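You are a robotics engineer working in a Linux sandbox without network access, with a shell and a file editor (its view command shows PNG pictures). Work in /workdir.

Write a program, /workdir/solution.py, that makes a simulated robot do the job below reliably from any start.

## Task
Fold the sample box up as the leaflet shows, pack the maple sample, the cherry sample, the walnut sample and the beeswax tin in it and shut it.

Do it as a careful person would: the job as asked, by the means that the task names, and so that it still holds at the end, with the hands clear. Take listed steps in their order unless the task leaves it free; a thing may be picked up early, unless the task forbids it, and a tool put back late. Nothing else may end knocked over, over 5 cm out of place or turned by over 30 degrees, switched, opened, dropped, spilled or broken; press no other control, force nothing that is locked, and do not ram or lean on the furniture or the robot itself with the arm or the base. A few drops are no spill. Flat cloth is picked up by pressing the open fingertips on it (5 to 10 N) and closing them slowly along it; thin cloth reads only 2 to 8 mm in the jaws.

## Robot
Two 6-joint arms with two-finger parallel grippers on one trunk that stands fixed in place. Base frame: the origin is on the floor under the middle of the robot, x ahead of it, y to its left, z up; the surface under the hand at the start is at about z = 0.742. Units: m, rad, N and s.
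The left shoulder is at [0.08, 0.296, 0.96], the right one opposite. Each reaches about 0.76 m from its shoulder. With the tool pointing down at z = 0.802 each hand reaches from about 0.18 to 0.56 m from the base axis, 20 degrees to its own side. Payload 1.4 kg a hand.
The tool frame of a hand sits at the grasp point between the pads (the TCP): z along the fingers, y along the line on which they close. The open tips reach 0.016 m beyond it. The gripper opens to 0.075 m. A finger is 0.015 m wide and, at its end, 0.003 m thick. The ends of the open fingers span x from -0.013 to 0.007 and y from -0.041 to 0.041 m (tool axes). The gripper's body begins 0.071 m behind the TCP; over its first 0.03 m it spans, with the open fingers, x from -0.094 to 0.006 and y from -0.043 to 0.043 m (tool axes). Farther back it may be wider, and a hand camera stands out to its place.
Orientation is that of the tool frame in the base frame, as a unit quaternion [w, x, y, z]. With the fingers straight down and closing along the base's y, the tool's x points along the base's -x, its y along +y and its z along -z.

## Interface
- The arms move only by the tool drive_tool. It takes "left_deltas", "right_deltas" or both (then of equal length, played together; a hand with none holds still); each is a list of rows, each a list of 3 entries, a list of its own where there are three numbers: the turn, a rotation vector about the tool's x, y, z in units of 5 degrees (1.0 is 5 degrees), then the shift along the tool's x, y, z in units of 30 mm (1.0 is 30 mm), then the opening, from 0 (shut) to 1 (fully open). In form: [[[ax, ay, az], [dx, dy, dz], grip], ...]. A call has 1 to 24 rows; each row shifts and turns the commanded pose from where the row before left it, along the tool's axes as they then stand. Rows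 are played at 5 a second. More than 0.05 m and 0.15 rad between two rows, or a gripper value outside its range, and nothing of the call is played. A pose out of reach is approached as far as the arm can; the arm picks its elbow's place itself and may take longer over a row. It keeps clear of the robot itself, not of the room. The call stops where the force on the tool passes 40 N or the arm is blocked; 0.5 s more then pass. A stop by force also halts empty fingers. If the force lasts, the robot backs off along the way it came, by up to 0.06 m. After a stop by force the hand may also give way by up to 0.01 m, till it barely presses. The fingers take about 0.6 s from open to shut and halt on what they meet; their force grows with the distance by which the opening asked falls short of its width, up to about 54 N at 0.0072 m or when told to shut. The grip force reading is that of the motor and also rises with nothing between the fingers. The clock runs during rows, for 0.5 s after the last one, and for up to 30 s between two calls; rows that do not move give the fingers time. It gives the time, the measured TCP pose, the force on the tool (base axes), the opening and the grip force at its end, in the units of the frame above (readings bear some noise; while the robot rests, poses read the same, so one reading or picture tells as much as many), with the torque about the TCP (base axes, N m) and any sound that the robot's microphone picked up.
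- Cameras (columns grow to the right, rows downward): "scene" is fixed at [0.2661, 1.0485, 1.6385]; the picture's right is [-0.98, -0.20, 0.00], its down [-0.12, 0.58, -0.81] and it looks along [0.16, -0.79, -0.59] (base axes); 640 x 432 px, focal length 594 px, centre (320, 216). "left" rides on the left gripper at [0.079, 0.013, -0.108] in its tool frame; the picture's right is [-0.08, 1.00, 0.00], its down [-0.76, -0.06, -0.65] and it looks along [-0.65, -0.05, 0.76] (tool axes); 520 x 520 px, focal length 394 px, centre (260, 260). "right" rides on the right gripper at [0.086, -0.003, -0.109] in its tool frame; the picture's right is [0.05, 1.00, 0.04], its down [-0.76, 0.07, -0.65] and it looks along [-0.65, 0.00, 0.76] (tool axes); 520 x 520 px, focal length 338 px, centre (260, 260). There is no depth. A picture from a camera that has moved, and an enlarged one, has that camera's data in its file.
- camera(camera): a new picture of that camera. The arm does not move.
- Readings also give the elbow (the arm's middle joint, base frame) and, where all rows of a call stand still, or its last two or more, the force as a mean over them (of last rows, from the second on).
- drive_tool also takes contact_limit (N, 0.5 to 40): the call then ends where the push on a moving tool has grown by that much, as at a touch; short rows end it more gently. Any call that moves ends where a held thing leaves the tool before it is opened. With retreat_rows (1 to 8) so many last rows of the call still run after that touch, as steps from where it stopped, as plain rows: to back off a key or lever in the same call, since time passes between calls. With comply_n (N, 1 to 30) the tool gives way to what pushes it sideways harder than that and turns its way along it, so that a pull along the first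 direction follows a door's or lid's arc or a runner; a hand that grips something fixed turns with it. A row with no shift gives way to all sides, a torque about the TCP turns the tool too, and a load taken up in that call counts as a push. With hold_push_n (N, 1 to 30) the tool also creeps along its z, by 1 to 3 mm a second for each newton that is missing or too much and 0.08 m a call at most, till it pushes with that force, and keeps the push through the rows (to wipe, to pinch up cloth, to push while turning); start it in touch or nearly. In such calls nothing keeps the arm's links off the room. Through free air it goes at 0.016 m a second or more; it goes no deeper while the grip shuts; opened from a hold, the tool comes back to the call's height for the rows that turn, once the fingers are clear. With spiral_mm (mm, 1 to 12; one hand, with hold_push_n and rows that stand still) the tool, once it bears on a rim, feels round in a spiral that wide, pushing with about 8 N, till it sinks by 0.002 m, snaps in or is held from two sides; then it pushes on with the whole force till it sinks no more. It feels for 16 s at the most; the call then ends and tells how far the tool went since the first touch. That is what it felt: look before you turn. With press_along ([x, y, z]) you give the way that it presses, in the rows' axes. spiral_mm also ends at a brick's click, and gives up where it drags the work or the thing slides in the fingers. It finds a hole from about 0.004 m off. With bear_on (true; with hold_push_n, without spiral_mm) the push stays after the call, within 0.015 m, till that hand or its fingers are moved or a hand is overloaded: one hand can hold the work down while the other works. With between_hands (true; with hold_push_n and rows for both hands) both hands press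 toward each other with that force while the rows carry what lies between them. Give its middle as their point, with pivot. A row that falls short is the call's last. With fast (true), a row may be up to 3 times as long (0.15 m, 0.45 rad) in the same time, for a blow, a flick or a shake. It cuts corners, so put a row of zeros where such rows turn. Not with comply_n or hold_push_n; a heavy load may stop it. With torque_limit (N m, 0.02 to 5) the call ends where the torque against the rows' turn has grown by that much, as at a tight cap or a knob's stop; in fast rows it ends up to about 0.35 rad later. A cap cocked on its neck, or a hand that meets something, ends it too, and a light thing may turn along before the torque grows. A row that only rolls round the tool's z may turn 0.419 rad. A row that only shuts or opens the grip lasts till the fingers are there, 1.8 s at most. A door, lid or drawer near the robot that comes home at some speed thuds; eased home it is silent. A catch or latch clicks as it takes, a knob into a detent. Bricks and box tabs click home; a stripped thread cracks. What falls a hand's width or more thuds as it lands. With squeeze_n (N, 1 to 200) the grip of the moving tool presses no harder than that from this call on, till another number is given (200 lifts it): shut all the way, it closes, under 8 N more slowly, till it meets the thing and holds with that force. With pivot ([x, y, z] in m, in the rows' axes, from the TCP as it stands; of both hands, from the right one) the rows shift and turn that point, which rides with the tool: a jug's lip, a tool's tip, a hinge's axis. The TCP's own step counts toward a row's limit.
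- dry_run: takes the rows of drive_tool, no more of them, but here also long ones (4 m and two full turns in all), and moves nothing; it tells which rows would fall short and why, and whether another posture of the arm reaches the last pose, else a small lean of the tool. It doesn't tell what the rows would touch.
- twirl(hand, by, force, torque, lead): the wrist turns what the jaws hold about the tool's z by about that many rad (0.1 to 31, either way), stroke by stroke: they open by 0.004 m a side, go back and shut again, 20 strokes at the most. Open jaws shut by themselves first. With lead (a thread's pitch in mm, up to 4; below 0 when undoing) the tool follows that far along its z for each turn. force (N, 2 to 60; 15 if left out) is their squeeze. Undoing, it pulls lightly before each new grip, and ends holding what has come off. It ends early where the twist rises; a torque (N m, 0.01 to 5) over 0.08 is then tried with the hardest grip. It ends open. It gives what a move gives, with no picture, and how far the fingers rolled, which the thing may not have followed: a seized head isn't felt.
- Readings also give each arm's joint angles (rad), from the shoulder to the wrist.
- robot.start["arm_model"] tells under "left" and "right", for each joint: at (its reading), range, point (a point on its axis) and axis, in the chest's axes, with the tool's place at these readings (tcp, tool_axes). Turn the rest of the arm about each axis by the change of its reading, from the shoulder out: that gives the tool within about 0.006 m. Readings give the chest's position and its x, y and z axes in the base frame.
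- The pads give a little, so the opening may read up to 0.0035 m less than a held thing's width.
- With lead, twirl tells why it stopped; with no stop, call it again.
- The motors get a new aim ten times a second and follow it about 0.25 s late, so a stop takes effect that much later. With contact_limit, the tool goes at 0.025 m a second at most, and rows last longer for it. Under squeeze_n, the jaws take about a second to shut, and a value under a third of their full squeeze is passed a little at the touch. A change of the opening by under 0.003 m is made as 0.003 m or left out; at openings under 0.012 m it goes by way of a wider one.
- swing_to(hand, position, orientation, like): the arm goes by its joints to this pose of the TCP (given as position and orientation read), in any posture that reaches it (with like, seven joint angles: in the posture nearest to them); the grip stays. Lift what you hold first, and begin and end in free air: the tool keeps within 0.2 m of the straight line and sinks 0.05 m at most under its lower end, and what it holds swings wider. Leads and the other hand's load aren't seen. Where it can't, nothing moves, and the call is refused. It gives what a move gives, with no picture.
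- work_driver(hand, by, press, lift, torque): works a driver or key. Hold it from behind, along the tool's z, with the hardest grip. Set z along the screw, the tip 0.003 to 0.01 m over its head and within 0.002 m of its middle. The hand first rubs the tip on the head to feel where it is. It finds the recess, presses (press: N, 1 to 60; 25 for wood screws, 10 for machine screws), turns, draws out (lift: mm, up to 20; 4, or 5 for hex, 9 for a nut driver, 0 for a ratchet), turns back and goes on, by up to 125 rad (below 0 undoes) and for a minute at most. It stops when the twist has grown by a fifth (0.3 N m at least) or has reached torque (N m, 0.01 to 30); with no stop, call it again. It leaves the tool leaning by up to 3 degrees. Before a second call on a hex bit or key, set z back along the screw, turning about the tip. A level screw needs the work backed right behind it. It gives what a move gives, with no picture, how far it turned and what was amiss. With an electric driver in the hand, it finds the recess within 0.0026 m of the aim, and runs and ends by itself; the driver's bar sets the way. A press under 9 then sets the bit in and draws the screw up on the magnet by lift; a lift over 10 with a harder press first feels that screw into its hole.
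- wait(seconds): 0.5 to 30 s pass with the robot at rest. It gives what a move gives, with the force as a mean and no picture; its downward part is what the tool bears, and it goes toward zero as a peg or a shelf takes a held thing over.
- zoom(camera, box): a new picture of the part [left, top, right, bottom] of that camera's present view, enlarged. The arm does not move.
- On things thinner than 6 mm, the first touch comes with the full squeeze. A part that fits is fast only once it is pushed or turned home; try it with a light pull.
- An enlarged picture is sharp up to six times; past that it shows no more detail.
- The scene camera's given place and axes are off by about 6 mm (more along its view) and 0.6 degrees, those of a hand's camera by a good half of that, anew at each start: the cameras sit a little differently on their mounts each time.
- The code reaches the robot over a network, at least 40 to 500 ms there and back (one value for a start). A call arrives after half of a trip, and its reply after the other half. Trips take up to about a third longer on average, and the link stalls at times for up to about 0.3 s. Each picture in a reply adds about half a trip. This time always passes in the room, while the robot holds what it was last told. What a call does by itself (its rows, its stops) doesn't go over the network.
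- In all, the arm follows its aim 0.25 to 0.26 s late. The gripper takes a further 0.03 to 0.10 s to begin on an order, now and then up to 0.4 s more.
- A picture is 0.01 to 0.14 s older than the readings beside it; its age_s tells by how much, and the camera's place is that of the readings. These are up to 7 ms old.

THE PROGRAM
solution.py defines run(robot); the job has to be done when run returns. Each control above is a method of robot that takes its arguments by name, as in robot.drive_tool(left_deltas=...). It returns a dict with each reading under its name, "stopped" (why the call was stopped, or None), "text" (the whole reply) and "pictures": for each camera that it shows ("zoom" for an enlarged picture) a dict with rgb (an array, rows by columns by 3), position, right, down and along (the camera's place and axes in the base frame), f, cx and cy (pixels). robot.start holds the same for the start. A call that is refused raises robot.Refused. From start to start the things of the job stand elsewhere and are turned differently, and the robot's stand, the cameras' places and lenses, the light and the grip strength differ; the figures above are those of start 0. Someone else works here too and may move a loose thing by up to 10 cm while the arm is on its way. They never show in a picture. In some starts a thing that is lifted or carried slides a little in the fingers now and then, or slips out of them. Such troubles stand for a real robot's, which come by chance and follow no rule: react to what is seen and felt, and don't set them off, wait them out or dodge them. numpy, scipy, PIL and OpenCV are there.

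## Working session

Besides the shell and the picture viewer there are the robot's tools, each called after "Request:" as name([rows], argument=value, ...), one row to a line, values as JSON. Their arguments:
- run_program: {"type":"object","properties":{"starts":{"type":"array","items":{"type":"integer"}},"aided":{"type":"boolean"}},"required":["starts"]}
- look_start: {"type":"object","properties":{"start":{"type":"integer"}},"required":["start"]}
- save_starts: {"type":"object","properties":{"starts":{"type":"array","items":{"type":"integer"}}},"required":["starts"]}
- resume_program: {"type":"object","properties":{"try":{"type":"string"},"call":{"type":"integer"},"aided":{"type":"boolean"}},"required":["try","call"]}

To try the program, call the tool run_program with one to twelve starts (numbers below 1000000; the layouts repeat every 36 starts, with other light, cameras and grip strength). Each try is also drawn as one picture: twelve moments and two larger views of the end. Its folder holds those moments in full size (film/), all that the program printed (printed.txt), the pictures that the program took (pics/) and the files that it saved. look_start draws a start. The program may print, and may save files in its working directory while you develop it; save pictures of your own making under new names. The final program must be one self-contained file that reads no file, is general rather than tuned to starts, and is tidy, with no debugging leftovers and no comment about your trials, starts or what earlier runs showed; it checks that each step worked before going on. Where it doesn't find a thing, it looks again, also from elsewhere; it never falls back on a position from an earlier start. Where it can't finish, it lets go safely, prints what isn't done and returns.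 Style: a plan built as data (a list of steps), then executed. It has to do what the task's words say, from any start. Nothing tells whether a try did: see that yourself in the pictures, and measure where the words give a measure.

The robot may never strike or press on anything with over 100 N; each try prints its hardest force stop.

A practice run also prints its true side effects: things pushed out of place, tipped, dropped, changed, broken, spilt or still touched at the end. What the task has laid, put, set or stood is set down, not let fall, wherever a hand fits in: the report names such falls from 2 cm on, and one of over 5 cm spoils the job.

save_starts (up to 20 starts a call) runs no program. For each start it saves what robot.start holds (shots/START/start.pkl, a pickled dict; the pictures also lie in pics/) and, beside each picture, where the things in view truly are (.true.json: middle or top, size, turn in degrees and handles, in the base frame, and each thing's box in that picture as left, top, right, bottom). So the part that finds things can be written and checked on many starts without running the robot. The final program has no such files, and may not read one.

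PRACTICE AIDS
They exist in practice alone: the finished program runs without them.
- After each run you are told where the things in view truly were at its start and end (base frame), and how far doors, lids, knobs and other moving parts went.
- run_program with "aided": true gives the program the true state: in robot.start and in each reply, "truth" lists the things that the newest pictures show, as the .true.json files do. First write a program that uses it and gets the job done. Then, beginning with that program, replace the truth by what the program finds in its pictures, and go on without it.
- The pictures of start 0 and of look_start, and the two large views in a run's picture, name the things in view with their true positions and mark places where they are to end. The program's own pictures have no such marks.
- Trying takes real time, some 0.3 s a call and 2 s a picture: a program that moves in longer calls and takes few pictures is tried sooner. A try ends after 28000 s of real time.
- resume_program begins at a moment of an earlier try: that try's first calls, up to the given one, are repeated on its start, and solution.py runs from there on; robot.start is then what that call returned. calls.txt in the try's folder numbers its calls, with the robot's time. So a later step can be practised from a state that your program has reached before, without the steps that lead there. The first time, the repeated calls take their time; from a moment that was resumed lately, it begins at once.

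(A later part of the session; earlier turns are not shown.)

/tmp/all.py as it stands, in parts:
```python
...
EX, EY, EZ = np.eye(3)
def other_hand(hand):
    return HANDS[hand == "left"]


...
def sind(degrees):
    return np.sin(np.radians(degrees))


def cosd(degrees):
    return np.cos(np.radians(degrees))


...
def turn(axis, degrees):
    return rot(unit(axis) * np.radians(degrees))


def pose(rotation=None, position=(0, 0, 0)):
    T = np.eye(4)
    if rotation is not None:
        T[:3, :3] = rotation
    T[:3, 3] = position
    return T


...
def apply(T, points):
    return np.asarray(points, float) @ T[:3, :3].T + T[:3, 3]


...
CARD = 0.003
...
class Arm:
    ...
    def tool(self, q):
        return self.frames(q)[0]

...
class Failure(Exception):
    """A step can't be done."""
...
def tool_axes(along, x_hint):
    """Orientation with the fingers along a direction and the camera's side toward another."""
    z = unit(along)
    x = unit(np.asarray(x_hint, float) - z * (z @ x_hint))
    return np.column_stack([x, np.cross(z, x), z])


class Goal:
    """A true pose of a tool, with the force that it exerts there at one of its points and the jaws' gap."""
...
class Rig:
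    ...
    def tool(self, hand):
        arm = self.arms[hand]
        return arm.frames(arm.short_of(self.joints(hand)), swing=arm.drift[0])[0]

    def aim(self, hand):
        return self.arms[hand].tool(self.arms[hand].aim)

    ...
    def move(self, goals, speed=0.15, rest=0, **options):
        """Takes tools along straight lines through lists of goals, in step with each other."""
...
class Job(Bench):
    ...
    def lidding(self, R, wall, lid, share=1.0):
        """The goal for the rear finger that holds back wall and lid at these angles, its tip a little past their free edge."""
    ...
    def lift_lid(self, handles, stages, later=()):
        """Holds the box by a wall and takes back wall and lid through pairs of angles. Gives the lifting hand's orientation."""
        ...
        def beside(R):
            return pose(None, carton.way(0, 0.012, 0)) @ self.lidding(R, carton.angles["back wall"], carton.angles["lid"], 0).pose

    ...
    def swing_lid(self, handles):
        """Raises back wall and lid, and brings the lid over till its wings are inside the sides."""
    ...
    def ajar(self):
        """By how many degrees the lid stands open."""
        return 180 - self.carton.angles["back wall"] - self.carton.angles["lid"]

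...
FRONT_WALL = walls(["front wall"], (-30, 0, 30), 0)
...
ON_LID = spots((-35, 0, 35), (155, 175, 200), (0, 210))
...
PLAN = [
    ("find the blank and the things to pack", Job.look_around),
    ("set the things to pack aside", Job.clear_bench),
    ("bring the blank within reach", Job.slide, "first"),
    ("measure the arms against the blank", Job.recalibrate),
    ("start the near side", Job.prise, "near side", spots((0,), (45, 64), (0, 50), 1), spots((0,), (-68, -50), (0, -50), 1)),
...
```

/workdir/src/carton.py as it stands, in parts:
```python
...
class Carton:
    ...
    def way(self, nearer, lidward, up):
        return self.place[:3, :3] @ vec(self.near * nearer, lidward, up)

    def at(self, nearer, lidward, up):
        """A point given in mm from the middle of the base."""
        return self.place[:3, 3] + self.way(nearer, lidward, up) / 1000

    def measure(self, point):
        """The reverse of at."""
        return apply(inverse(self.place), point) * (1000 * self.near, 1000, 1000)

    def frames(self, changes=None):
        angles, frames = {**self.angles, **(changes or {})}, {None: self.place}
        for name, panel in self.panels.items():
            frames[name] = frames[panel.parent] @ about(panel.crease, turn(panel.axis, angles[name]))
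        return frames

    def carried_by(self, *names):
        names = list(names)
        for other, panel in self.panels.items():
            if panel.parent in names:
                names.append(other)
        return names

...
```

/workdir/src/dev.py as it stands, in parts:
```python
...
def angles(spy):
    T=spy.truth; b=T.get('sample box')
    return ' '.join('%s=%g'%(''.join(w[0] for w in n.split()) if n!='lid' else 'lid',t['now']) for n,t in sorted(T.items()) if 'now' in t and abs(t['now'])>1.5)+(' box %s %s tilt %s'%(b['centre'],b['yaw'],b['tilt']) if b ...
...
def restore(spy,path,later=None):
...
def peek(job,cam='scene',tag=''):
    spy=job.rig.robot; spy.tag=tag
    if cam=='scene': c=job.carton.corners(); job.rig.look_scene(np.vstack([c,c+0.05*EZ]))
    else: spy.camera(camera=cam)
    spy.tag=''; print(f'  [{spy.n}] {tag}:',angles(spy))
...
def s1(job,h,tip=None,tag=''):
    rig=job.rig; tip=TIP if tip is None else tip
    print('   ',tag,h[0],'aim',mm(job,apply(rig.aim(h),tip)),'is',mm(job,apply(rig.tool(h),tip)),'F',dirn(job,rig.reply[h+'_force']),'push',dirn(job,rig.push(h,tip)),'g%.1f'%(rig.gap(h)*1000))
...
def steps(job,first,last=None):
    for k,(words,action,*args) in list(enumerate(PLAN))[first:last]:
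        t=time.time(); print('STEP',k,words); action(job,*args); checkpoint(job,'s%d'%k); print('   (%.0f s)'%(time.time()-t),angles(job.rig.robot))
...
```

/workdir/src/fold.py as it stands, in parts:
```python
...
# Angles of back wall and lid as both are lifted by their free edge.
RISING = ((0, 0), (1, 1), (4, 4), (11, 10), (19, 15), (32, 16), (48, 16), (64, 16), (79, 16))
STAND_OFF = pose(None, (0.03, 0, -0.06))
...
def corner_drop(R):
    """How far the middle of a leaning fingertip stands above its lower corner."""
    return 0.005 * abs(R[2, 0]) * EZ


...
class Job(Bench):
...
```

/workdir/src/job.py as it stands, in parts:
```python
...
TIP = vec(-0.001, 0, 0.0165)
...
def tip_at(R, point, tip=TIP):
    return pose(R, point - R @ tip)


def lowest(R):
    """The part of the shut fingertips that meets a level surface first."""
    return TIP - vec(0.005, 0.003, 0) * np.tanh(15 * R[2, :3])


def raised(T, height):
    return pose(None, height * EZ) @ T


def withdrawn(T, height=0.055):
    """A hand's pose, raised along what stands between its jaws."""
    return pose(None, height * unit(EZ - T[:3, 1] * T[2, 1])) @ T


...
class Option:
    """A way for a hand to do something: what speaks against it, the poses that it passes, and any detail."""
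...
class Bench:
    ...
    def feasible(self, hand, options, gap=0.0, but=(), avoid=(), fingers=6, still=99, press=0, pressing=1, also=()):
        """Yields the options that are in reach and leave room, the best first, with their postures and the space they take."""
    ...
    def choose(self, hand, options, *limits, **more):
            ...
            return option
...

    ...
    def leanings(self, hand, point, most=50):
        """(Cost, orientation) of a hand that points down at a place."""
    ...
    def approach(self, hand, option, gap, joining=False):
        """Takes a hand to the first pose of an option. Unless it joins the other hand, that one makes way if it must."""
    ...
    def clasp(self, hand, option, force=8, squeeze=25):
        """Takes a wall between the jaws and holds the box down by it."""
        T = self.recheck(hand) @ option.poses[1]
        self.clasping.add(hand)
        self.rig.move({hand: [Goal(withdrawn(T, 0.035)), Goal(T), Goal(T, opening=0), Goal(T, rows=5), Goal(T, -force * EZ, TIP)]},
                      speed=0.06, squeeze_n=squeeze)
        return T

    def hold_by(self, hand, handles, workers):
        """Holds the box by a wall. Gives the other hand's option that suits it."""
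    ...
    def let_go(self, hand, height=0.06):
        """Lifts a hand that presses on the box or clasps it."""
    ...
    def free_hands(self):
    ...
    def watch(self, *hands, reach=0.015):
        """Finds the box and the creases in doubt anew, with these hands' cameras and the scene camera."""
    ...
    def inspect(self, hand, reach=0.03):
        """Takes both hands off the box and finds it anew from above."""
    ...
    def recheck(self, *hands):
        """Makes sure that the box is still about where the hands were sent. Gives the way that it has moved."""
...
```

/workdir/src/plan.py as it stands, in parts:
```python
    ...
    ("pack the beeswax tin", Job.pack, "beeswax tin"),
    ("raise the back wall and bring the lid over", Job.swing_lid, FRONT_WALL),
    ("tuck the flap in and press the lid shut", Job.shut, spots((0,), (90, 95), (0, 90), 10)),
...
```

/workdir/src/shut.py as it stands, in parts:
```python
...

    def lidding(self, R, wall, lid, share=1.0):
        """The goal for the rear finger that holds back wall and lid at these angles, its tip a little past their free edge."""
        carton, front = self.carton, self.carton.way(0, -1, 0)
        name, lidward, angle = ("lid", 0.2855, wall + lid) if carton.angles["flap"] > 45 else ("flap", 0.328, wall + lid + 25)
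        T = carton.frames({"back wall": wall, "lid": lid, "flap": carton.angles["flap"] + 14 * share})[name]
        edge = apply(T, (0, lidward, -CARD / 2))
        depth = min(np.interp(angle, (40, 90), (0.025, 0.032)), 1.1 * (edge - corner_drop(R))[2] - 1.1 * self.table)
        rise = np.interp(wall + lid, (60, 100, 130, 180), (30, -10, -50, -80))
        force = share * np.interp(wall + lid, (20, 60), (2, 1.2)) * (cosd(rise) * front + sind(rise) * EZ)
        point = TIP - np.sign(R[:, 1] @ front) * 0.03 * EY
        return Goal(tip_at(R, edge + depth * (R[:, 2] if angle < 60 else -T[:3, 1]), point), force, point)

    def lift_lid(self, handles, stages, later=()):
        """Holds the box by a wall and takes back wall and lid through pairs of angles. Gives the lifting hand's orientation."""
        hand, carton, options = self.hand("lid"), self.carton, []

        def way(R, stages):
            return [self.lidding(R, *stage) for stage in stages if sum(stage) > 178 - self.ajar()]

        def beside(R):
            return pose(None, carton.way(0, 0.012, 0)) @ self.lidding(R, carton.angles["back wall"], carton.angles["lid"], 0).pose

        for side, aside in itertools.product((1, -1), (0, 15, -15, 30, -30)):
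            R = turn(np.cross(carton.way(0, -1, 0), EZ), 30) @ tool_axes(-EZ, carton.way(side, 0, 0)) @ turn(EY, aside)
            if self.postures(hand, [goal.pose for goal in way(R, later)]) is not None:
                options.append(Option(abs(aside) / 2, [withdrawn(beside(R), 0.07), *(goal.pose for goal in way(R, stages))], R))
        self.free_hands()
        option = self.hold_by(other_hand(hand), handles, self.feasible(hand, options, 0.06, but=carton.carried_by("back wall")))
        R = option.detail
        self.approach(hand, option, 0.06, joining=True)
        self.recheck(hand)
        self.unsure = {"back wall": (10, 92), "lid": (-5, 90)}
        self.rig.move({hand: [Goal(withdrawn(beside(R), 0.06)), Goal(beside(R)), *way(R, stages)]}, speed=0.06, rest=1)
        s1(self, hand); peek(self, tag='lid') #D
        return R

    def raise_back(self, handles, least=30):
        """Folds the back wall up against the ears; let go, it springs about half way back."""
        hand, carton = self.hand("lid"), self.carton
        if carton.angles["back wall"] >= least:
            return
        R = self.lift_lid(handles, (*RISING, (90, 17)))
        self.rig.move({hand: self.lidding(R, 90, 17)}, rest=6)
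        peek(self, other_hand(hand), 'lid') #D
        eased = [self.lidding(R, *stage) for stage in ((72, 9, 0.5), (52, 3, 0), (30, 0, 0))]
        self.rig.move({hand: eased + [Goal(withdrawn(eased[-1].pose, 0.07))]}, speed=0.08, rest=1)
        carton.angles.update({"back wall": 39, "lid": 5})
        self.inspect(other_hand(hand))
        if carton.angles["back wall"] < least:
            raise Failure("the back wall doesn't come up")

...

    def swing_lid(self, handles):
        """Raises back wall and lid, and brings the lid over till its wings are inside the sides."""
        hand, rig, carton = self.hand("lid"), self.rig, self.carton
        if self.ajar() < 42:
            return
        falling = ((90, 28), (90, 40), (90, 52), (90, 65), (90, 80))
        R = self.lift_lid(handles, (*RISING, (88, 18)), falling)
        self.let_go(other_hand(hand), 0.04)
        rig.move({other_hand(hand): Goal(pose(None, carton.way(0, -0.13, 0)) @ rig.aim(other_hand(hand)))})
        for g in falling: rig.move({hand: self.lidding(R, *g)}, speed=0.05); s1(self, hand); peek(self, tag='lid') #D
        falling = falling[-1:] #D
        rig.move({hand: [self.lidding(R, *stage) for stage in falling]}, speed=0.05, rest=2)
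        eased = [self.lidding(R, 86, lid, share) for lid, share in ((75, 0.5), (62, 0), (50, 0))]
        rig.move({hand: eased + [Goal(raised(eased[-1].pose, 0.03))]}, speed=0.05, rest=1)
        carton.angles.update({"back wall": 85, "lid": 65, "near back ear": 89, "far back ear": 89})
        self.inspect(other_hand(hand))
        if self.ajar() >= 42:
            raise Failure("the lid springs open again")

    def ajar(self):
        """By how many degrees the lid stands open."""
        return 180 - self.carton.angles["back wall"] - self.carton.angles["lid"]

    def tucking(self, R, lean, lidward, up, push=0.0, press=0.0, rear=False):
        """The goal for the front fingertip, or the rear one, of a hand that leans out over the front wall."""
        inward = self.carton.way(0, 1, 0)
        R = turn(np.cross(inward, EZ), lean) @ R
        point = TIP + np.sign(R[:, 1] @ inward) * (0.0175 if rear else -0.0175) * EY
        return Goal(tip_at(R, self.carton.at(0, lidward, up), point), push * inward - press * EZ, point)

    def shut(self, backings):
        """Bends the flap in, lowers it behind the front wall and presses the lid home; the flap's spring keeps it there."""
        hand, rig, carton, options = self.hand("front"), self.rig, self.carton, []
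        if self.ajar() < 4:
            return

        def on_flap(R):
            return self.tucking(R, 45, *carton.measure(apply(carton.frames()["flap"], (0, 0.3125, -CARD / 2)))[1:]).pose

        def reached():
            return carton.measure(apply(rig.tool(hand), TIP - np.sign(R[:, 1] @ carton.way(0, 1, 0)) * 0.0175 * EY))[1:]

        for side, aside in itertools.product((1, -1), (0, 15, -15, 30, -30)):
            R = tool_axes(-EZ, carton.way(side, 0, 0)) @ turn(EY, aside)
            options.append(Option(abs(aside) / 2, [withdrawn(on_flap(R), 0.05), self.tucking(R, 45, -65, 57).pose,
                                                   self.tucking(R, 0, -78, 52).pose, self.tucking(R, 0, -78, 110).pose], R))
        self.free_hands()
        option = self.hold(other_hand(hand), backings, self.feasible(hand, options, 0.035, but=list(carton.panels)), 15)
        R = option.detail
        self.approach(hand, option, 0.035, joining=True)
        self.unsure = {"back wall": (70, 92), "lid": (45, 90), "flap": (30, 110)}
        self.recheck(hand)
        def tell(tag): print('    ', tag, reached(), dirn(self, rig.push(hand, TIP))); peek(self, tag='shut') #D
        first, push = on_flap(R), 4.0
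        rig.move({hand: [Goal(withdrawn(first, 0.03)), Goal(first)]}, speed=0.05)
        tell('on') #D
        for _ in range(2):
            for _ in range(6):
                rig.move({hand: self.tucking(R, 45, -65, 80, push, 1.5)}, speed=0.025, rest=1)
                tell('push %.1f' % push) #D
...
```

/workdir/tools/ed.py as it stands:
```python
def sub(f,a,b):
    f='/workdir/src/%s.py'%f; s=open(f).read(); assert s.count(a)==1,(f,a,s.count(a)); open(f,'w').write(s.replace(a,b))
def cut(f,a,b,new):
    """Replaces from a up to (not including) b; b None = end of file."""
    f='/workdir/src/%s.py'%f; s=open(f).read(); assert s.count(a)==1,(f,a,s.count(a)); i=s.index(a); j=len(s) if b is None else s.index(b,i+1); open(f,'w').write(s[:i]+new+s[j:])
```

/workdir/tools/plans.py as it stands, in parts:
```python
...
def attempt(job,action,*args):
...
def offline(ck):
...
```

```bash
cd /workdir && ./o2 200 190
```

```text
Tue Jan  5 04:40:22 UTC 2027
/workdir/runs/110_start39
   right cost 18 room 1.00 at (86 -55 176) lean 20 z (-26 22) q (40 8 105 47 87 -4) q3>105  
  [543] watch bw=40(38.8)[23/25] lid=4(None)[4/7] fit 488/630 moved [-1. -4.] 0.2 err [-3. -2.  3.] tilt 0
STEP 21 lay the lid back
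   work cost 0 room 1.00 at (-0 143 56) lean 0 z (-0 0) q (30 38 83 55 88 1) q3>83  
   hold cost 0 room 1.00 at (-0 -78 28) lean 1 z (-0 1) q (28 45 73 62 88 24) q3>73 apart 50 total 0 
  [546] watch  fit 330/395 moved [-1.  0.] -0.1 err [-5. -1.  3.] tilt 0
  [551] watch  fit 259/343 moved [-1. -4.] 0.5 err [-7. -1.  3.] tilt 0
     l aim [ -0.  165.    1.5] is [  2.4 166.4   0.5] F [ 1.3 -0.4 12.1] push [ -0.1  -0.2 -11.6] g0.0
  [553] lid: lbe=90 llw=21.1 rbe=90.5 rlw=18.1 box [0.407, -0.014, 0.746] 5.0 tilt 0
   right cost 18 room 1.00 at (86 -43 155) lean 20 z (-26 22) q (41 9 109 42 87 -4) q3>109  
  [559] watch bw=3(2.0)[25/25] lid=2(None)[7/10] fit 527/677 moved [3. 1.] -0.0 err [-3. -1.  3.] tilt 0
CHECKPOINT s21 call 559 clock 1374.4
   (48 s) bw=2 lbe=90 llw=21.1 rbe=90.5 box [0.407, -0.014, 0.746] 5.0 tilt 0
STEP 22 fold in the near wing
   work cost 37 room 0.92 at (108 252 -1) lean 30 z (-0 -50) q (5 -9 146 33 59 -82) q3>138  
   hold cost 45 room 1.00 at (-4 158 4) lean 30 z (-33 37) q (49 51 77 21 86 42) q3>74 apart 38 total 83 
  [565] watch nbe=85(90.0)[16/22] fit 246/358 moved [-3. -1.] -0.1 err [-6. -2. -3.] tilt 3
    60 l aim [114.8 252.   25. ] is [120.1 250.5  24.9] F [ 5.2  0.4 -1.9] push [-4.5  0.5  0.9] g43.2
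  [578] peak: bw=2.1 lbe=90 llw=172 lf=20.8 rbe=90.5 rlw=18.1 box [0.407, -0.014, 0.752] 5.0 tilt 3
  [581] watch bw=-2(2.1)[25/25] nbe=84(90.0)[10/14] nwing=100(100.9)[57/63] fit 273/371 moved [0. 1.] -0.2 err [-6. -1. -3.] tilt 3
  [585] watch bw=-2(2.1)[24/25] nbe=83(90.0)[9/12] nwing=92(93.3)[34/41] fwing=14(18.1)[47/47] fit 247/351 moved [-0.  0.] -0.1 err [-6. -1. -3.] tilt 3
CHECKPOINT s22 call 585 clock 1453.3
   (112 s) bw=2.1 lbe=90 llw=93.3 lf=20.8 rbe=90.5 rlw=18.1 box [0.407, -0.014, 0.752] 5.0 tilt 3
STEP 23 fold in the far wing
   work cost 17 room 1.00 at (-109 252 -2) lean 20 z (0 -34) q (-7 40 87 50 69 84) q3>87  
   hold cost 34 room 0.97 at (33 157 2) lean 20 z (-21 27) q (50 49 81 29 87 85) q3>78 apart 36 total 51 
  [592] watch bw=-2(2.8)[0/0] nbe=83(90.0)[0/0] fwing=15(18.1)[46/47] fit 206/258 moved [-2.  2.] 0.2 err [-8.  1. -4.] tilt 4
    60 l aim [-114.6  252.    24.2] is [-117.2  247.8   25.8] F [-6.6  0.4 -1.4] push [4.4 1.  0.5] g42.5
  [602] peak: bw=2.8 lbe=90 llw=93.3 lf=20.8 rbe=90.5 rlw=172 box [0.408, -0.014, 0.753] 5.0 tilt 4
  [605] watch bw=-2(2.8)[0/0] nbe=83(90.0)[0/0] fwing=100(100.6)[47/65] fit 205/279 moved [-0.  1.] -0.0 err [-9.  2. -4.] tilt 4
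  [610] watch bw=-2(2.8)[0/0] nbe=83(90.0)[0/0] fwing=90(91.2)[19/36] fit 175/251 moved [-0.  1.] 0.0 err [-9.  3. -4.] tilt 4
CHECKPOINT s23 call 610 clock 1536.7
   (113 s) bw=2.8 lbe=90 llw=93.3 lf=20.8 rbe=90.5 rlw=91.2 box [0.408, -0.014, 0.753] 5.0 tilt 4
STEP 24 fold in the flap
   work cost 3 room 1.00 at (0 301 -0) lean 10 z (17 -0) q (-0 33 96 58 88 1) q3>96  
   hold cost 35 room 0.94 at (33 157 2) lean 20 z (-21 27) q (51 49 80 29 87 85) q3>77 apart 37 total 38 
  [616] watch bw=-1(3.5)[7/7] nbe=83(90.0)[0/0] fit 275/317 moved [-0. -5.] 0.1 err [-9. -2. -5.] tilt 5
    60 l aim [ -0.  308.4  22.9] is [ -0.2 309.   23.9] F [-0.2  4.9 -0.7] push [ 0.2 -5.3  0.3] g43.7
  [623] peak: bw=3.5 lbe=90 llw=93.3 lf=154.4 rbe=90.5 rlw=91.2 box [0.408, -0.014, 0.754] 5.0 tilt 5
  [626] watch bw=-1(3.5)[7/8] flap=83(85.3)[54/98] nbe=83(90.0)[0/0] fbe=86(90.5)[15/26] fit 211/297 moved [-0.  4.] 0.0 err [-10.   2.  -5.] tilt 5
CHECKPOINT s24 call 626 clock 1594.4
   (78 s) bw=3.5 lbe=90 llw=93.3 lf=85.3 rbe=90.5 rlw=91.2 box [0.408, -0.014, 0.754] 5.0 tilt 5
STEP 25 lift the lid off the table
   work cost 6 room 1.00 at (-30 288 19) lean 12 z (-17 -12) q (-2 21 113 32 82 1) q3>69  
   hold cost 16 room 1.00 at (33 17 2) lean 10 z (-13 11) q (38 37 100 32 87 84) q3>97 apart 31 total 25 
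  [633] watch bw=-0(3.9)[16/16] lid=-3(2.5)[3/7] flap=79(85.3)[40/78] nbe=83(90.0)[0/0] fbe=87(90.5)[9/19] fwing=65(91.2)[2/31] fit 142/245 moved [  6. -10.] 0.5 err [-4. -7.  3.] tilt 0
     l aim [-30.  210.6 162.2] is [-27.3 209.2 164. ] F [ 2.5  2.1 -1.8] push [-0.7  0.8 -0.2] g2.4
  [636] lever: bw=46.8 lbe=90 lid=8.7 lf=73.4 rbe=90.5 rlw=91.2 box [0.408, -0.015, 0.746] 5.0 tilt 0
  [640] watch bw=14(11.6)[19/20] lid=2(None)[29/32] nbe=83(90.0)[3/3] fit 297/372 moved [-5.  6.] -0.3 err [-9. -0.  3.] tilt 0
CHECKPOINT s25 call 640 clock 1628.3
   (45 s) bw=11.6 lbe=90 lf=77.1 rbe=90.5 rlw=91.2 box [0.408, -0.015, 0.746] 5.0 tilt 0
STEP 26 pack the maple sample
   left cost 27 room 0.70 at (28 452 2) lean 0 z (-0 0) q (-26 18 121 38 89 -29) q3>51  
    seen maple sample [ 0.6 -1.2] 0.15 102.0
    took maple sample gap 40.1 [ 2.2 -0.   3.3]
  [654] watch nbe=85(90.0)[8/26] fit 360/481 moved [4. 2.] 0.1 err [-5.  2.  3.] tilt 0
    put l aim [ 30.7 -32.7   6.5] is [ 30.9 -34.7   8.9] F [-0.1  0.5  1. ] push [-0.3 -0.4 -0.9] g40.1
  [661] packed: bw=11.6 lbe=90 llw=93.3 lid=5 rbe=90.5 box [0.408, -0.015, 0.746] 5.0 tilt 0
    items [('map', 30, -34, 11, 0), ('che', 17, 519, 8, -5), ('wal', -105, 441, 8, -4), ('bee', 117, -351, 9, 11)] want [[29, -34], [29, 15], [0, 52], [-55, -15]]
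CHECKPOINT s26 call 661 clock 1669.5
   (34 s) bw=11.6 lbe=90 llw=93.3 lid=5 rbe=90.5 box [0.408, -0.015, 0.746] 5.0 tilt 0
STEP 27 pack the cherry sample
   left cost 0 room 1.00 at (13 520 2) lean 0 z (-0 0) q (-36 26 108 42 89 -39) q3>70  
    seen cherry sample [-1.9 -3.8] 0.12 101.0
    took cherry sample gap 40.1 [-0.1  0.   4.8]
  [670] watch  fit 414/535 moved [-2. -0.] -0.1 err [-7.  1.  3.] tilt 0
    put l aim [29.7 16.4  8.4] is [30.8 15.3  8.5] F [-4.5 -3.7 -1.4] push [-0.3  0.   0. ] g40.1
  [677] packed: bw=11.6 lbe=90 llw=93.3 lid=5 rbe=90.5 box [0.408, -0.015, 0.746] 5.0 tilt 0
    items [('map', 30, -34, 11, 0), ('che', 32, 17, 11, 0), ('wal', -105, 441, 8, -4), ('bee', 117, -351, 9, 11)] want [[29, -34], [29, 15], [0, 52], [-55, -15]]
CHECKPOINT s27 call 677 clock 1700.4
   (28 s) bw=11.6 lbe=90 llw=93.3 lid=5 rbe=90.5 box [0.408, -0.015, 0.746] 5.0 tilt 0
STEP 28 push the two samples together
   left cost 0 room 1.00 at (29 46 9) lean 0 z (-0 0) q (38 42 81 54 88 39) q3>79  
  [681] watch  fit 398/524 moved [1. 1.] -0.0 err [-6.  2.  3.] tilt 0
    pushed l aim [28.4 22.9  7.8] is [28.4 20.9  9.1] F [-6.4 -6.2 -1.2] push [-0.2 -0.3 -0.4] g0.0
  [686] packed: bw=11.6 lbe=90 llw=93.3 lid=5 rbe=90.5 box [0.408, -0.015, 0.746] 5.0 tilt 0
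    items [('map', 31, -42, 11, -1), ('che', 32, -1, 11, -1), ('wal', -105, 441, 8, -4), ('bee', 117, -351, 9, 11)] want [[29, -34], [29, 15], [0, 52], [-55, -15]]
CHECKPOINT s28 call 686 clock 1712.9
   (11 s) bw=11.6 lbe=90 llw=93.3 lid=5 rbe=90.5 box [0.408, -0.015, 0.746] 5.0 tilt 0
STEP 29 pack the walnut sample
   left cost 0 room 1.00 at (-101 438 2) lean 0 z (-0 0) q (-18 42 83 52 89 -22) q3>72  
    seen walnut sample [ 3.9 -0.3] 0.32 100.0
    took walnut sample gap 40.1 [ 2.5 -0.   2.8]
  [695] watch  fit 334/411 moved [-2. -1.] 0.0 err [-9.  1.  3.] tilt 0
    put l aim [ 2.3 52.5  4.3] is [ 2.3 50.6  3.9] F [0.5 0.7 0.4] push [-0.4  0.   0.1] g40.1
  [701] packed: bw=11.6 lbe=90 llw=93.3 lid=5 rbe=90.5 box [0.408, -0.015, 0.746] 5.0 tilt 0
    items [('map', 31, -42, 11, -1), ('che', 32, -1, 11, -1), ('wal', 2, 51, 11, 0), ('bee', 117, -351, 9, 11)] want [[29, -34], [29, 15], [0, 52], [-55, -15]]
CHECKPOINT s29 call 701 clock 1741.5
   (27 s) bw=11.6 lbe=90 llw=93.3 lid=5 rbe=90.5 box [0.408, -0.015, 0.746] 5.0 tilt 0
STEP 30 pack the beeswax tin
   right cost 10 room 1.00 at (111 -353 4) lean 20 z (3 -34) q (-2 12 132 36 110 89) q3>76  
    seen beeswax tin [-4.5  1.7] 0.39 48.0
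    took beeswax tin gap 47.8 [-0.4  0.   8. ]
  [713] watch  fit 315/435 moved [ 2. -1.] -0.1 err [-6.  0.  3.] tilt 0
    put r aim [-56.3 -15.6  10.2] is [-55.9 -17.    9.2] F [ 4.5 -1.9  1.8] push [0.2 0.2 0.3] g47.8
  [719] packed: bw=11.6 lbe=90 lid=5 rbe=90.5 rlw=91.2 box [0.408, -0.015, 0.746] 5.0 tilt 0
    items [('map', 31, -42, 11, -1), ('che', 32, -1, 11, -1), ('wal', 2, 51, 11, 0), ('bee', -55, -16, 12, -74)] want [[29, -34], [29, 15], [0, 52], [-55, -15]]
CHECKPOINT s30 call 719 clock 1778.4
   (31 s) bw=11.6 lbe=90 lid=5 rbe=90.5 rlw=91.2 box [0.408, -0.015, 0.746] 5.0 tilt 0
STEP 31 raise the back wall and bring the lid over
   work cost 0 room 1.00 at (-0 236 56) lean 30 z (0 -50) q (-11 25 106 49 59 -11) q3>83  
   hold cost 0 room 1.00 at (0 -78 28) lean 1 z (-0 1) q (28 44 74 61 88 23) q3>74 apart 27 total 10 
  [723] watch nwing=90(93.3)[9/13] fit 351/484 moved [-0. -1.] -0.0 err [-7. -0.  3.] tilt 0
  [728] watch fwing=87(91.2)[13/16] fit 294/398 moved [ 3. -5.] 0.0 err [-4. -4.  3.] tilt 0
     l aim [ -0.   25.4 182.7] is [ -2.1  28.  182.6] F [2.6 2.5 0.9] push [ 0.1 -2.2  0.2] g60.5
  [731] lid: llw=93.3 lid=12.4 lf=86.1 rlw=91.2 box [0.408, -0.022, 0.746] 6.0 tilt 0
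     l aim [ -0.    0.  173.5] is [  0.1   0.1 171.3] F [ 4.1  4.4 -0.4] push [ 0.1 -0.4  0.3] g60.5
  [735] lid: bw=90.5 llw=93.3 lid=18 lf=85.9 rbe=90.6 rlw=91.2 box [0.41, -0.04, 0.746] 5.0 tilt 0
     l aim [  0.  -21.1 159.7] is [ -0.3 -21.1 161.6] F [ 7.4  6.5 -0.9] push [ 0.1 -0.9 -1. ] g60.5
  [737] lid: bw=90.5 llw=93.3 lid=24 lf=88.7 rbe=90.6 rlw=91.2 box [0.412, -0.053, 0.746] 5.0 tilt 0
     l aim [  0.  -38.9 141.7] is [ -0.1 -41.3 144.3] F [2.4 3.4 1.6] push [-0.  -0.3 -0.8] g60.2
  [739] lid: bw=90.5 llw=93.3 lid=38.6 lf=85.9 rlw=91.2 box [0.412, -0.053, 0.746] 5.0 tilt 0
     l aim [  0.  -53.5 118.5] is [ -0.5 -56.7 120.9] F [3.7 2.9 1.3] push [-0.2 -0.1 -1.2] g60.2
  [741] lid: bw=90.5 llw=93.3 lid=54.9 lf=85.8 rlw=91.2 box [0.412, -0.053, 0.746] 5.0 tilt 0
     l aim [  0.  -63.4  88.5] is [  0.1 -67.7  92.9] F [5.3 4.9 1.6] push [-0.4 -0.1 -1.5] g60.2
  [743] lid: llw=93.3 lid=73.6 lf=83.9 rlw=91.2 box [0.412, -0.053, 0.746] 5.0 tilt 0
   right cost 14 room 1.00 at (55 -68 208) lean 0 z (-0 0) q (34 31 66 82 89 -4) q3>66  
  [749] watch bw=96(None)[30/58] lid=81(39.0)[21/65] flap=80(83.9)[2/54] fwing=87(91.2)[8/16] fit 200/495 moved [ -5. -33.] -0.5 err [-13.  -0.   3.] tilt 0
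  [749] watch bw=50(None)[29/41] lid=38(39.0)[28/37] flap=80(83.9)[34/68] nwing=99(93.3)[34/92] fwing=88(91.2)[43/52] fit 349/599 moved [ -2. -34.] -0.9 err [-10.  -1.   3.] tilt 0
Traceback (most recent call last):
  File "solution.py", line 2626, in run
  File "solution.py", line 2671, in main
  File "solution.py", line 2660, in steps
  File "solution.py", line 2453, in swing_lid
sol.Failure: the lid springs open again
```

```bash
cd /workdir && python3 tools/show.py 110 'lid' 4 0.58
```

```text
/workdir/runs/110_start39 7 (1484, 500)
```

View /tmp/m.png

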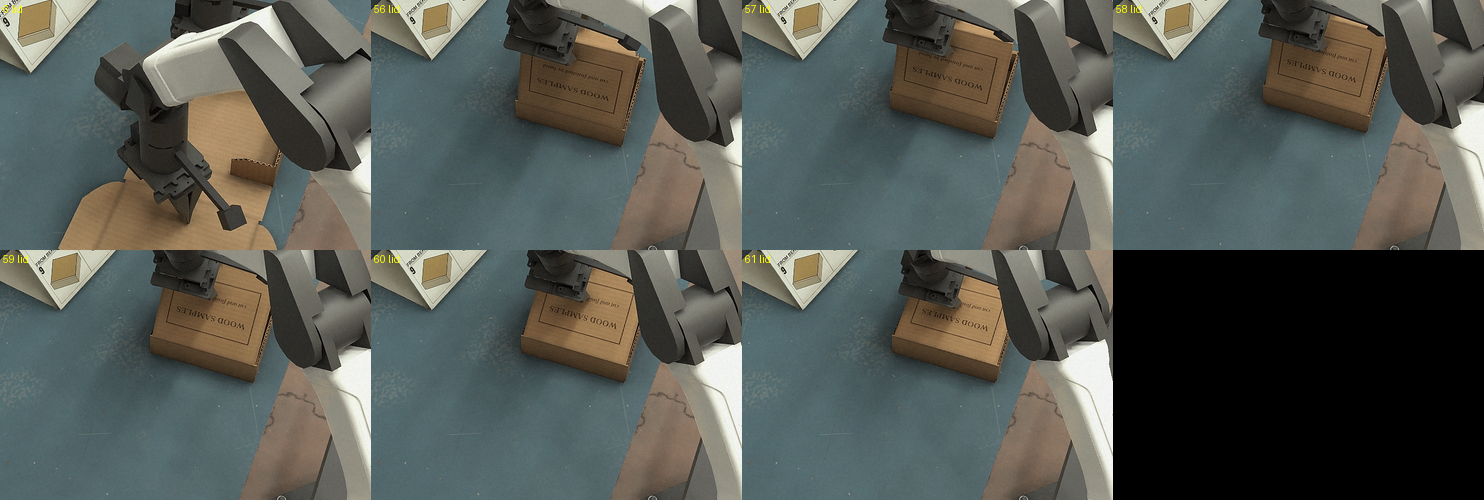

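```bash
cd /workdir
python3 - <<'E'
exec(open('tools/ed.py').read())
cut('shut','''    def lidding(self''','''    def lift_lid''','''    def lidding(self, R, wall, lid, share=1.0):
        """The goal for shut fingers that hold back wall and lid at these angles, their tips a little past the free edge."""
        carton, front = self.carton, self.carton.way(0, -1, 0)
        name, lidward, angle = ("lid", 0.2855, wall + lid) if carton.angles["flap"] > 45 else ("flap", 0.328, wall + lid + 25)
        T = carton.frames({"back wall": wall, "lid": lid, "flap": carton.angles["flap"] + 10 * share})[name]
        edge = apply(T, (0, lidward, -CARD / 2))
        depth = min(np.interp(angle, (40, 90), (0.025, 0.032)), 1.1 * ((edge - corner_drop(R))[2] - self.table - 0.005))
        rise = np.interp(wall + lid, (60, 100), (30, -10))
        force = share * np.interp(wall + lid, (20, 60), (2, 1.2)) * (cosd(rise) * front + sind(rise) * EZ)
        corner = TIP + np.sign(R[:, 1] @ front) * 0.003 * EY
        return Goal(tip_at(R, edge + depth * (sind(28) * front - cosd(28) * EZ if angle < 62 else -T[:3, 1]), corner), force, corner)

''')
sub('shut','''def lift_lid(self, handles, stages, later=()):''','''def lift_lid(self, handles):''')
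sub('shut','''takes back wall and lid through pairs of angles.''','''lifts the lid till the back wall stands upright.''')
sub('shut','''        def way(R, stages):
            return [self.lidding(R, *stage) for stage in stages if''','''        def way(R):
            return [self.lidding(R, *stage) for stage in RISING if''')
cut('shut','''            R = turn(np.cross(carton.way(0, -1, 0), EZ), 30)''','''        self.recheck(hand)
        self.unsure = {"back wall": (10, 92)''','''            R = turn(np.cross(carton.way(0, -1, 0), EZ), 50) @ tool_axes(-EZ, carton.way(side, 0, 0)) @ turn(EY, aside)
            options.append(Option(abs(aside) / 2, [raised(beside(R), 0.06), *(goal.pose for goal in way(R))], R))
        self.free_hands()
        option = self.hold_by(other_hand(hand), handles, self.feasible(hand, options, but=carton.carried_by("back wall")))
        R = option.detail
        self.approach(hand, option, 0, joining=True)
''')
sub('shut','''        def beside(R):
            return pose(None, carton.way(0, 0.012, 0)) @''','''        def beside(R, up=0.0):
            return pose(None, carton.way(0, 0.012 + 0.6 * up, up)) @''')
sub('shut','raised(beside(R), 0.06), *(goal','beside(R, 0.06), *(goal')
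sub('shut','''[Goal(withdrawn(beside(R), 0.06)), Goal(beside(R)), *way(R, stages)]''','''[Goal(beside(R, 0.05)), Goal(beside(R)), *way(R)]''')
sub('shut','''self.lift_lid(handles, (*RISING, (90, 17)))
        self.rig.move({hand: self.lidding(R, 90, 17)}, rest=6)''','''self.lift_lid(handles)
        self.rig.move({hand: self.lidding(R, *RISING[-1])}, rest=6)''')
sub('shut','''[Goal(withdrawn(eased[-1].pose, 0.07))]''','''[Goal(pose(None, carton.way(0, 0.04, 0.05)) @ eased[-1].pose)]''')
sub('fold','(79, 16))','(79, 16), (90, 17))')
cut('shut','''    def swing_lid(self''',None,'''    def ajar(self):
        """By how many degrees the lid stands open."""
        return 180 - self.carton.angles["back wall"] - self.carton.angles["lid"]

    def lower_lid(self, R):
        """Slides the fingertips down the raised lid toward its crease, till the flap hangs just over the front wall."""
        hand, rig, carton = self.hand("lid"), self.rig, self.carton
        R = turn(np.cross(carton.way(0, -1, 0), EZ), -20) @ R

        def goal(ajar, push, press):
            point = apply(carton.frames({"back wall": 90, "lid": 90 - ajar})["lid"], (0, 0.1325 + 0.036 / cosd(ajar), -CARD / 2))
            return Goal(tip_at(R, point), carton.way(0, -push, -press), TIP)

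        rig.move({hand: [goal(55, 1, 1.8), goal(40, 0.7, 3), goal(25, 0.3, 4.8)]}, speed=0.05, rest=1)
        carton.angles.update({"back wall": 89, "lid": 66})
        for _ in range(6):
            s1(self, hand); peek(self, tag='lid') #D
            self.unsure = {"back wall": (60, 92), "lid": (30, 92), "flap": (40, 105)}
            self.watch(other_hand(hand), reach=0.03)
            if abs(self.ajar() - 24) < 5:
                return
            rig.move({hand: Goal(raised(rig.aim(hand), 0.0006 * max(24 - self.ajar(), -15)), rig.arms[hand].load[:3], TIP)}, speed=0.03, rest=1)
        raise Failure("the lid doesn't come down")

    def tuck_flap(self, handles):
        """Brings the lid over with one hand; the other bends the flap in and lowers it behind the front wall."""
        hand, holder, rig, carton, options = self.hand("front"), self.hand("lid"), self.rig, self.carton, []
        if self.ajar() < 13:
            return

        def tucking(R, lidward, up, push=0.0, press=0.0):
            corner = TIP + np.sign(R[:, 1] @ carton.way(0, 1, 0)) * 0.003 * EY
            return Goal(tip_at(R, carton.at(0, lidward, up), corner), carton.way(0, push, -press), corner)

        def holding(sunk, push, press):
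            return Goal(raised(on_lid, -sunk), carton.way(0, -push, -press), TIP)

        for side, aside in itertools.product((1, -1), (0, 15, -15, 30, -30)):
            R = turn(np.cross(carton.way(0, 1, 0), EZ), 45) @ tool_axes(-EZ, carton.way(side, 0, 0)) @ turn(EY, aside)
            options.append(Option(abs(aside) / 2, [tucking(R, *spot).pose for spot in ((-135, 115), (-65, 80), (-65, 57))], R))
        option = self.choose(hand, options, but=list(carton.panels))
        R, lifted = option.detail, self.lift_lid(handles)
        self.let_go(hand, 0.04)
        rig.move({hand: Goal(pose(None, carton.way(0, -0.06, 0.02)) @ rig.aim(hand))})
        self.approach(hand, option, 0, joining=True)
        self.lower_lid(lifted)
        on_lid, push = rig.aim(holder), 4.0
        lidward, up = carton.measure(apply(carton.frames()["flap"], (0, 0.3145, -CARD / 2)))[1:]
        def tell(tag): s1(self, hand, tag=tag); s1(self, holder); peek(self, hand, 'lid') #D
        rig.move({hand: [tucking(R, lidward - 10, up + 8), tucking(R, lidward, up), tucking(R, lidward + 5, up - 4, 2.5, 1.5)]}, speed=0.04)
        tell('on') #D
        for _ in range(6):
            rig.move({hand: tucking(R, -65, 79, push, 0.5), holder: holding(0.001, 0.5 * push, 9)}, speed=0.025, rest=1)
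            tell('push %.1f' % push) #D
            short = -68 - carton.measure(apply(rig.tool(hand), TIP))[1]
            if short < 0:
                break
            push += np.clip(0.5 + 0.25 * short, 0.5, 1.5)
        rig.move({hand: tucking(R, -66, 61, push + 0.5, 1), holder: holding(0.006, 0.5 * push, 12)}, speed=0.025, rest=1)
        tell('low') #D
        rig.move({hand: [tucking(R, -80, 64), tucking(R, -135, 115)], holder: [holding(0.012, 0, 20), holding(0.017, 2, 22)]}, speed=0.06, rest=1)
        tell('home') #D
        self.unsure = {"back wall": (40, 92), "lid": (30, 95)}
        carton.angles.update({"back wall": 88, "lid": 90, "flap": 90})
        self.inspect(hand)
        if self.ajar() >= 13:
            raise Failure("the flap doesn't stay behind the front wall")

    def press_lid(self, most=3):
        """Presses the lid home, where the spring of its flap keeps it."""
        hand, carton = self.hand("front"), self.carton
        if self.ajar() < most:
            return
        options = [Option(cost, [tip_at(R, carton.at(0, -50, up), lowest(R)) for up in (110, 50)])
                   for cost, R in self.leanings(hand, carton.at(0, -50, 50), 30)]
        option = self.choose(hand, options, still=1)
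        self.approach(hand, option, 0)
        self.unsure = {"back wall": (40, 92), "lid": (30, 95)}
        T = self.recheck(hand) @ option.poses[1]
        self.rig.move({hand: [Goal(T, -4 * EZ, TIP), Goal(T, carton.way(0, -2, -14), TIP)]}, speed=0.04, rest=3)
        self.unsure = {"back wall": (40, 92), "lid": (30, 95)}
        self.inspect(hand)
        if self.ajar() >= most:
            raise Failure("the lid doesn't stay shut")
''')
cut('plan','''    ("raise the back wall and bring''',None,'''    ("bring the lid over and tuck its flap in", Job.tuck_flap, FRONT_WALL),
    ("press the lid shut", Job.press_lid),
]
''')
E
cat > exp/d2.py <<'E'


def main(spy):
  job=restore(spy,'110/s30'); steps(job,31)
E
./mk d2; python3 - <<'E'
_name='x'; exec(open('tools/plans.py').read())
for x in (.395,.434):
  for k,ck in ((20,'108/s16'),(31,'110/s30')):
    job=offline(ck); job.carton.place[0,3]=x; print(x,PLAN[k][0]); print(' %.0f s'%attempt(job,*PLAN[k][1:]))
E
```

```text
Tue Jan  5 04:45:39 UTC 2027
0.395 fold up the back wall
   work cost 20 room 0.50 at (0 319 2) lean 50 z (0 -77) q (-33 49 89 68 46 -43) q3>89  
   hold cost 0 room 1.00 at (-0 -78 28) lean 0 z (-0 1) q (29 43 76 61 88 25) q3>76 apart 61 total 20 
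 1 s
0.395 bring the lid over and tuck its flap in
   right cost 0 room 1.00 at (-0 -67 78) lean 45 z (-0 71) q (3 38 91 53 44 -2) q3>91  
   work cost 0 room 1.00 at (-0 265 39) lean 50 z (0 -77) q (-24 38 101 59 42 -31) q3>101  
   hold cost 0 room 1.00 at (0 -78 28) lean 1 z (-0 1) q (28 43 77 60 88 23) q3>77 apart 76 total 0 
 0 s
0.434 fold up the back wall
   work cost 20 room 0.51 at (0 319 2) lean 50 z (0 -77) q (-30 55 77 72 45 -40) q3>77  
   hold cost 2 room 1.00 at (-0 -78 28) lean 10 z (-17 1) q (28 41 78 51 93 24) q3>78 apart 61 total 22 
 1 s
0.434 bring the lid over and tuck its flap in
   right cost 0 room 1.00 at (-0 -67 78) lean 45 z (-0 71) q (3 46 76 60 44 -3) q3>76  
   work cost 0 room 1.00 at (-0 265 39) lean 50 z (0 -77) q (-22 44 90 62 41 -28) q3>90  
   hold cost 2 room 1.00 at (0 -78 28) lean 10 z (-17 1) q (27 41 79 50 92 23) q3>79 apart 76 total 2 
 0 s
```

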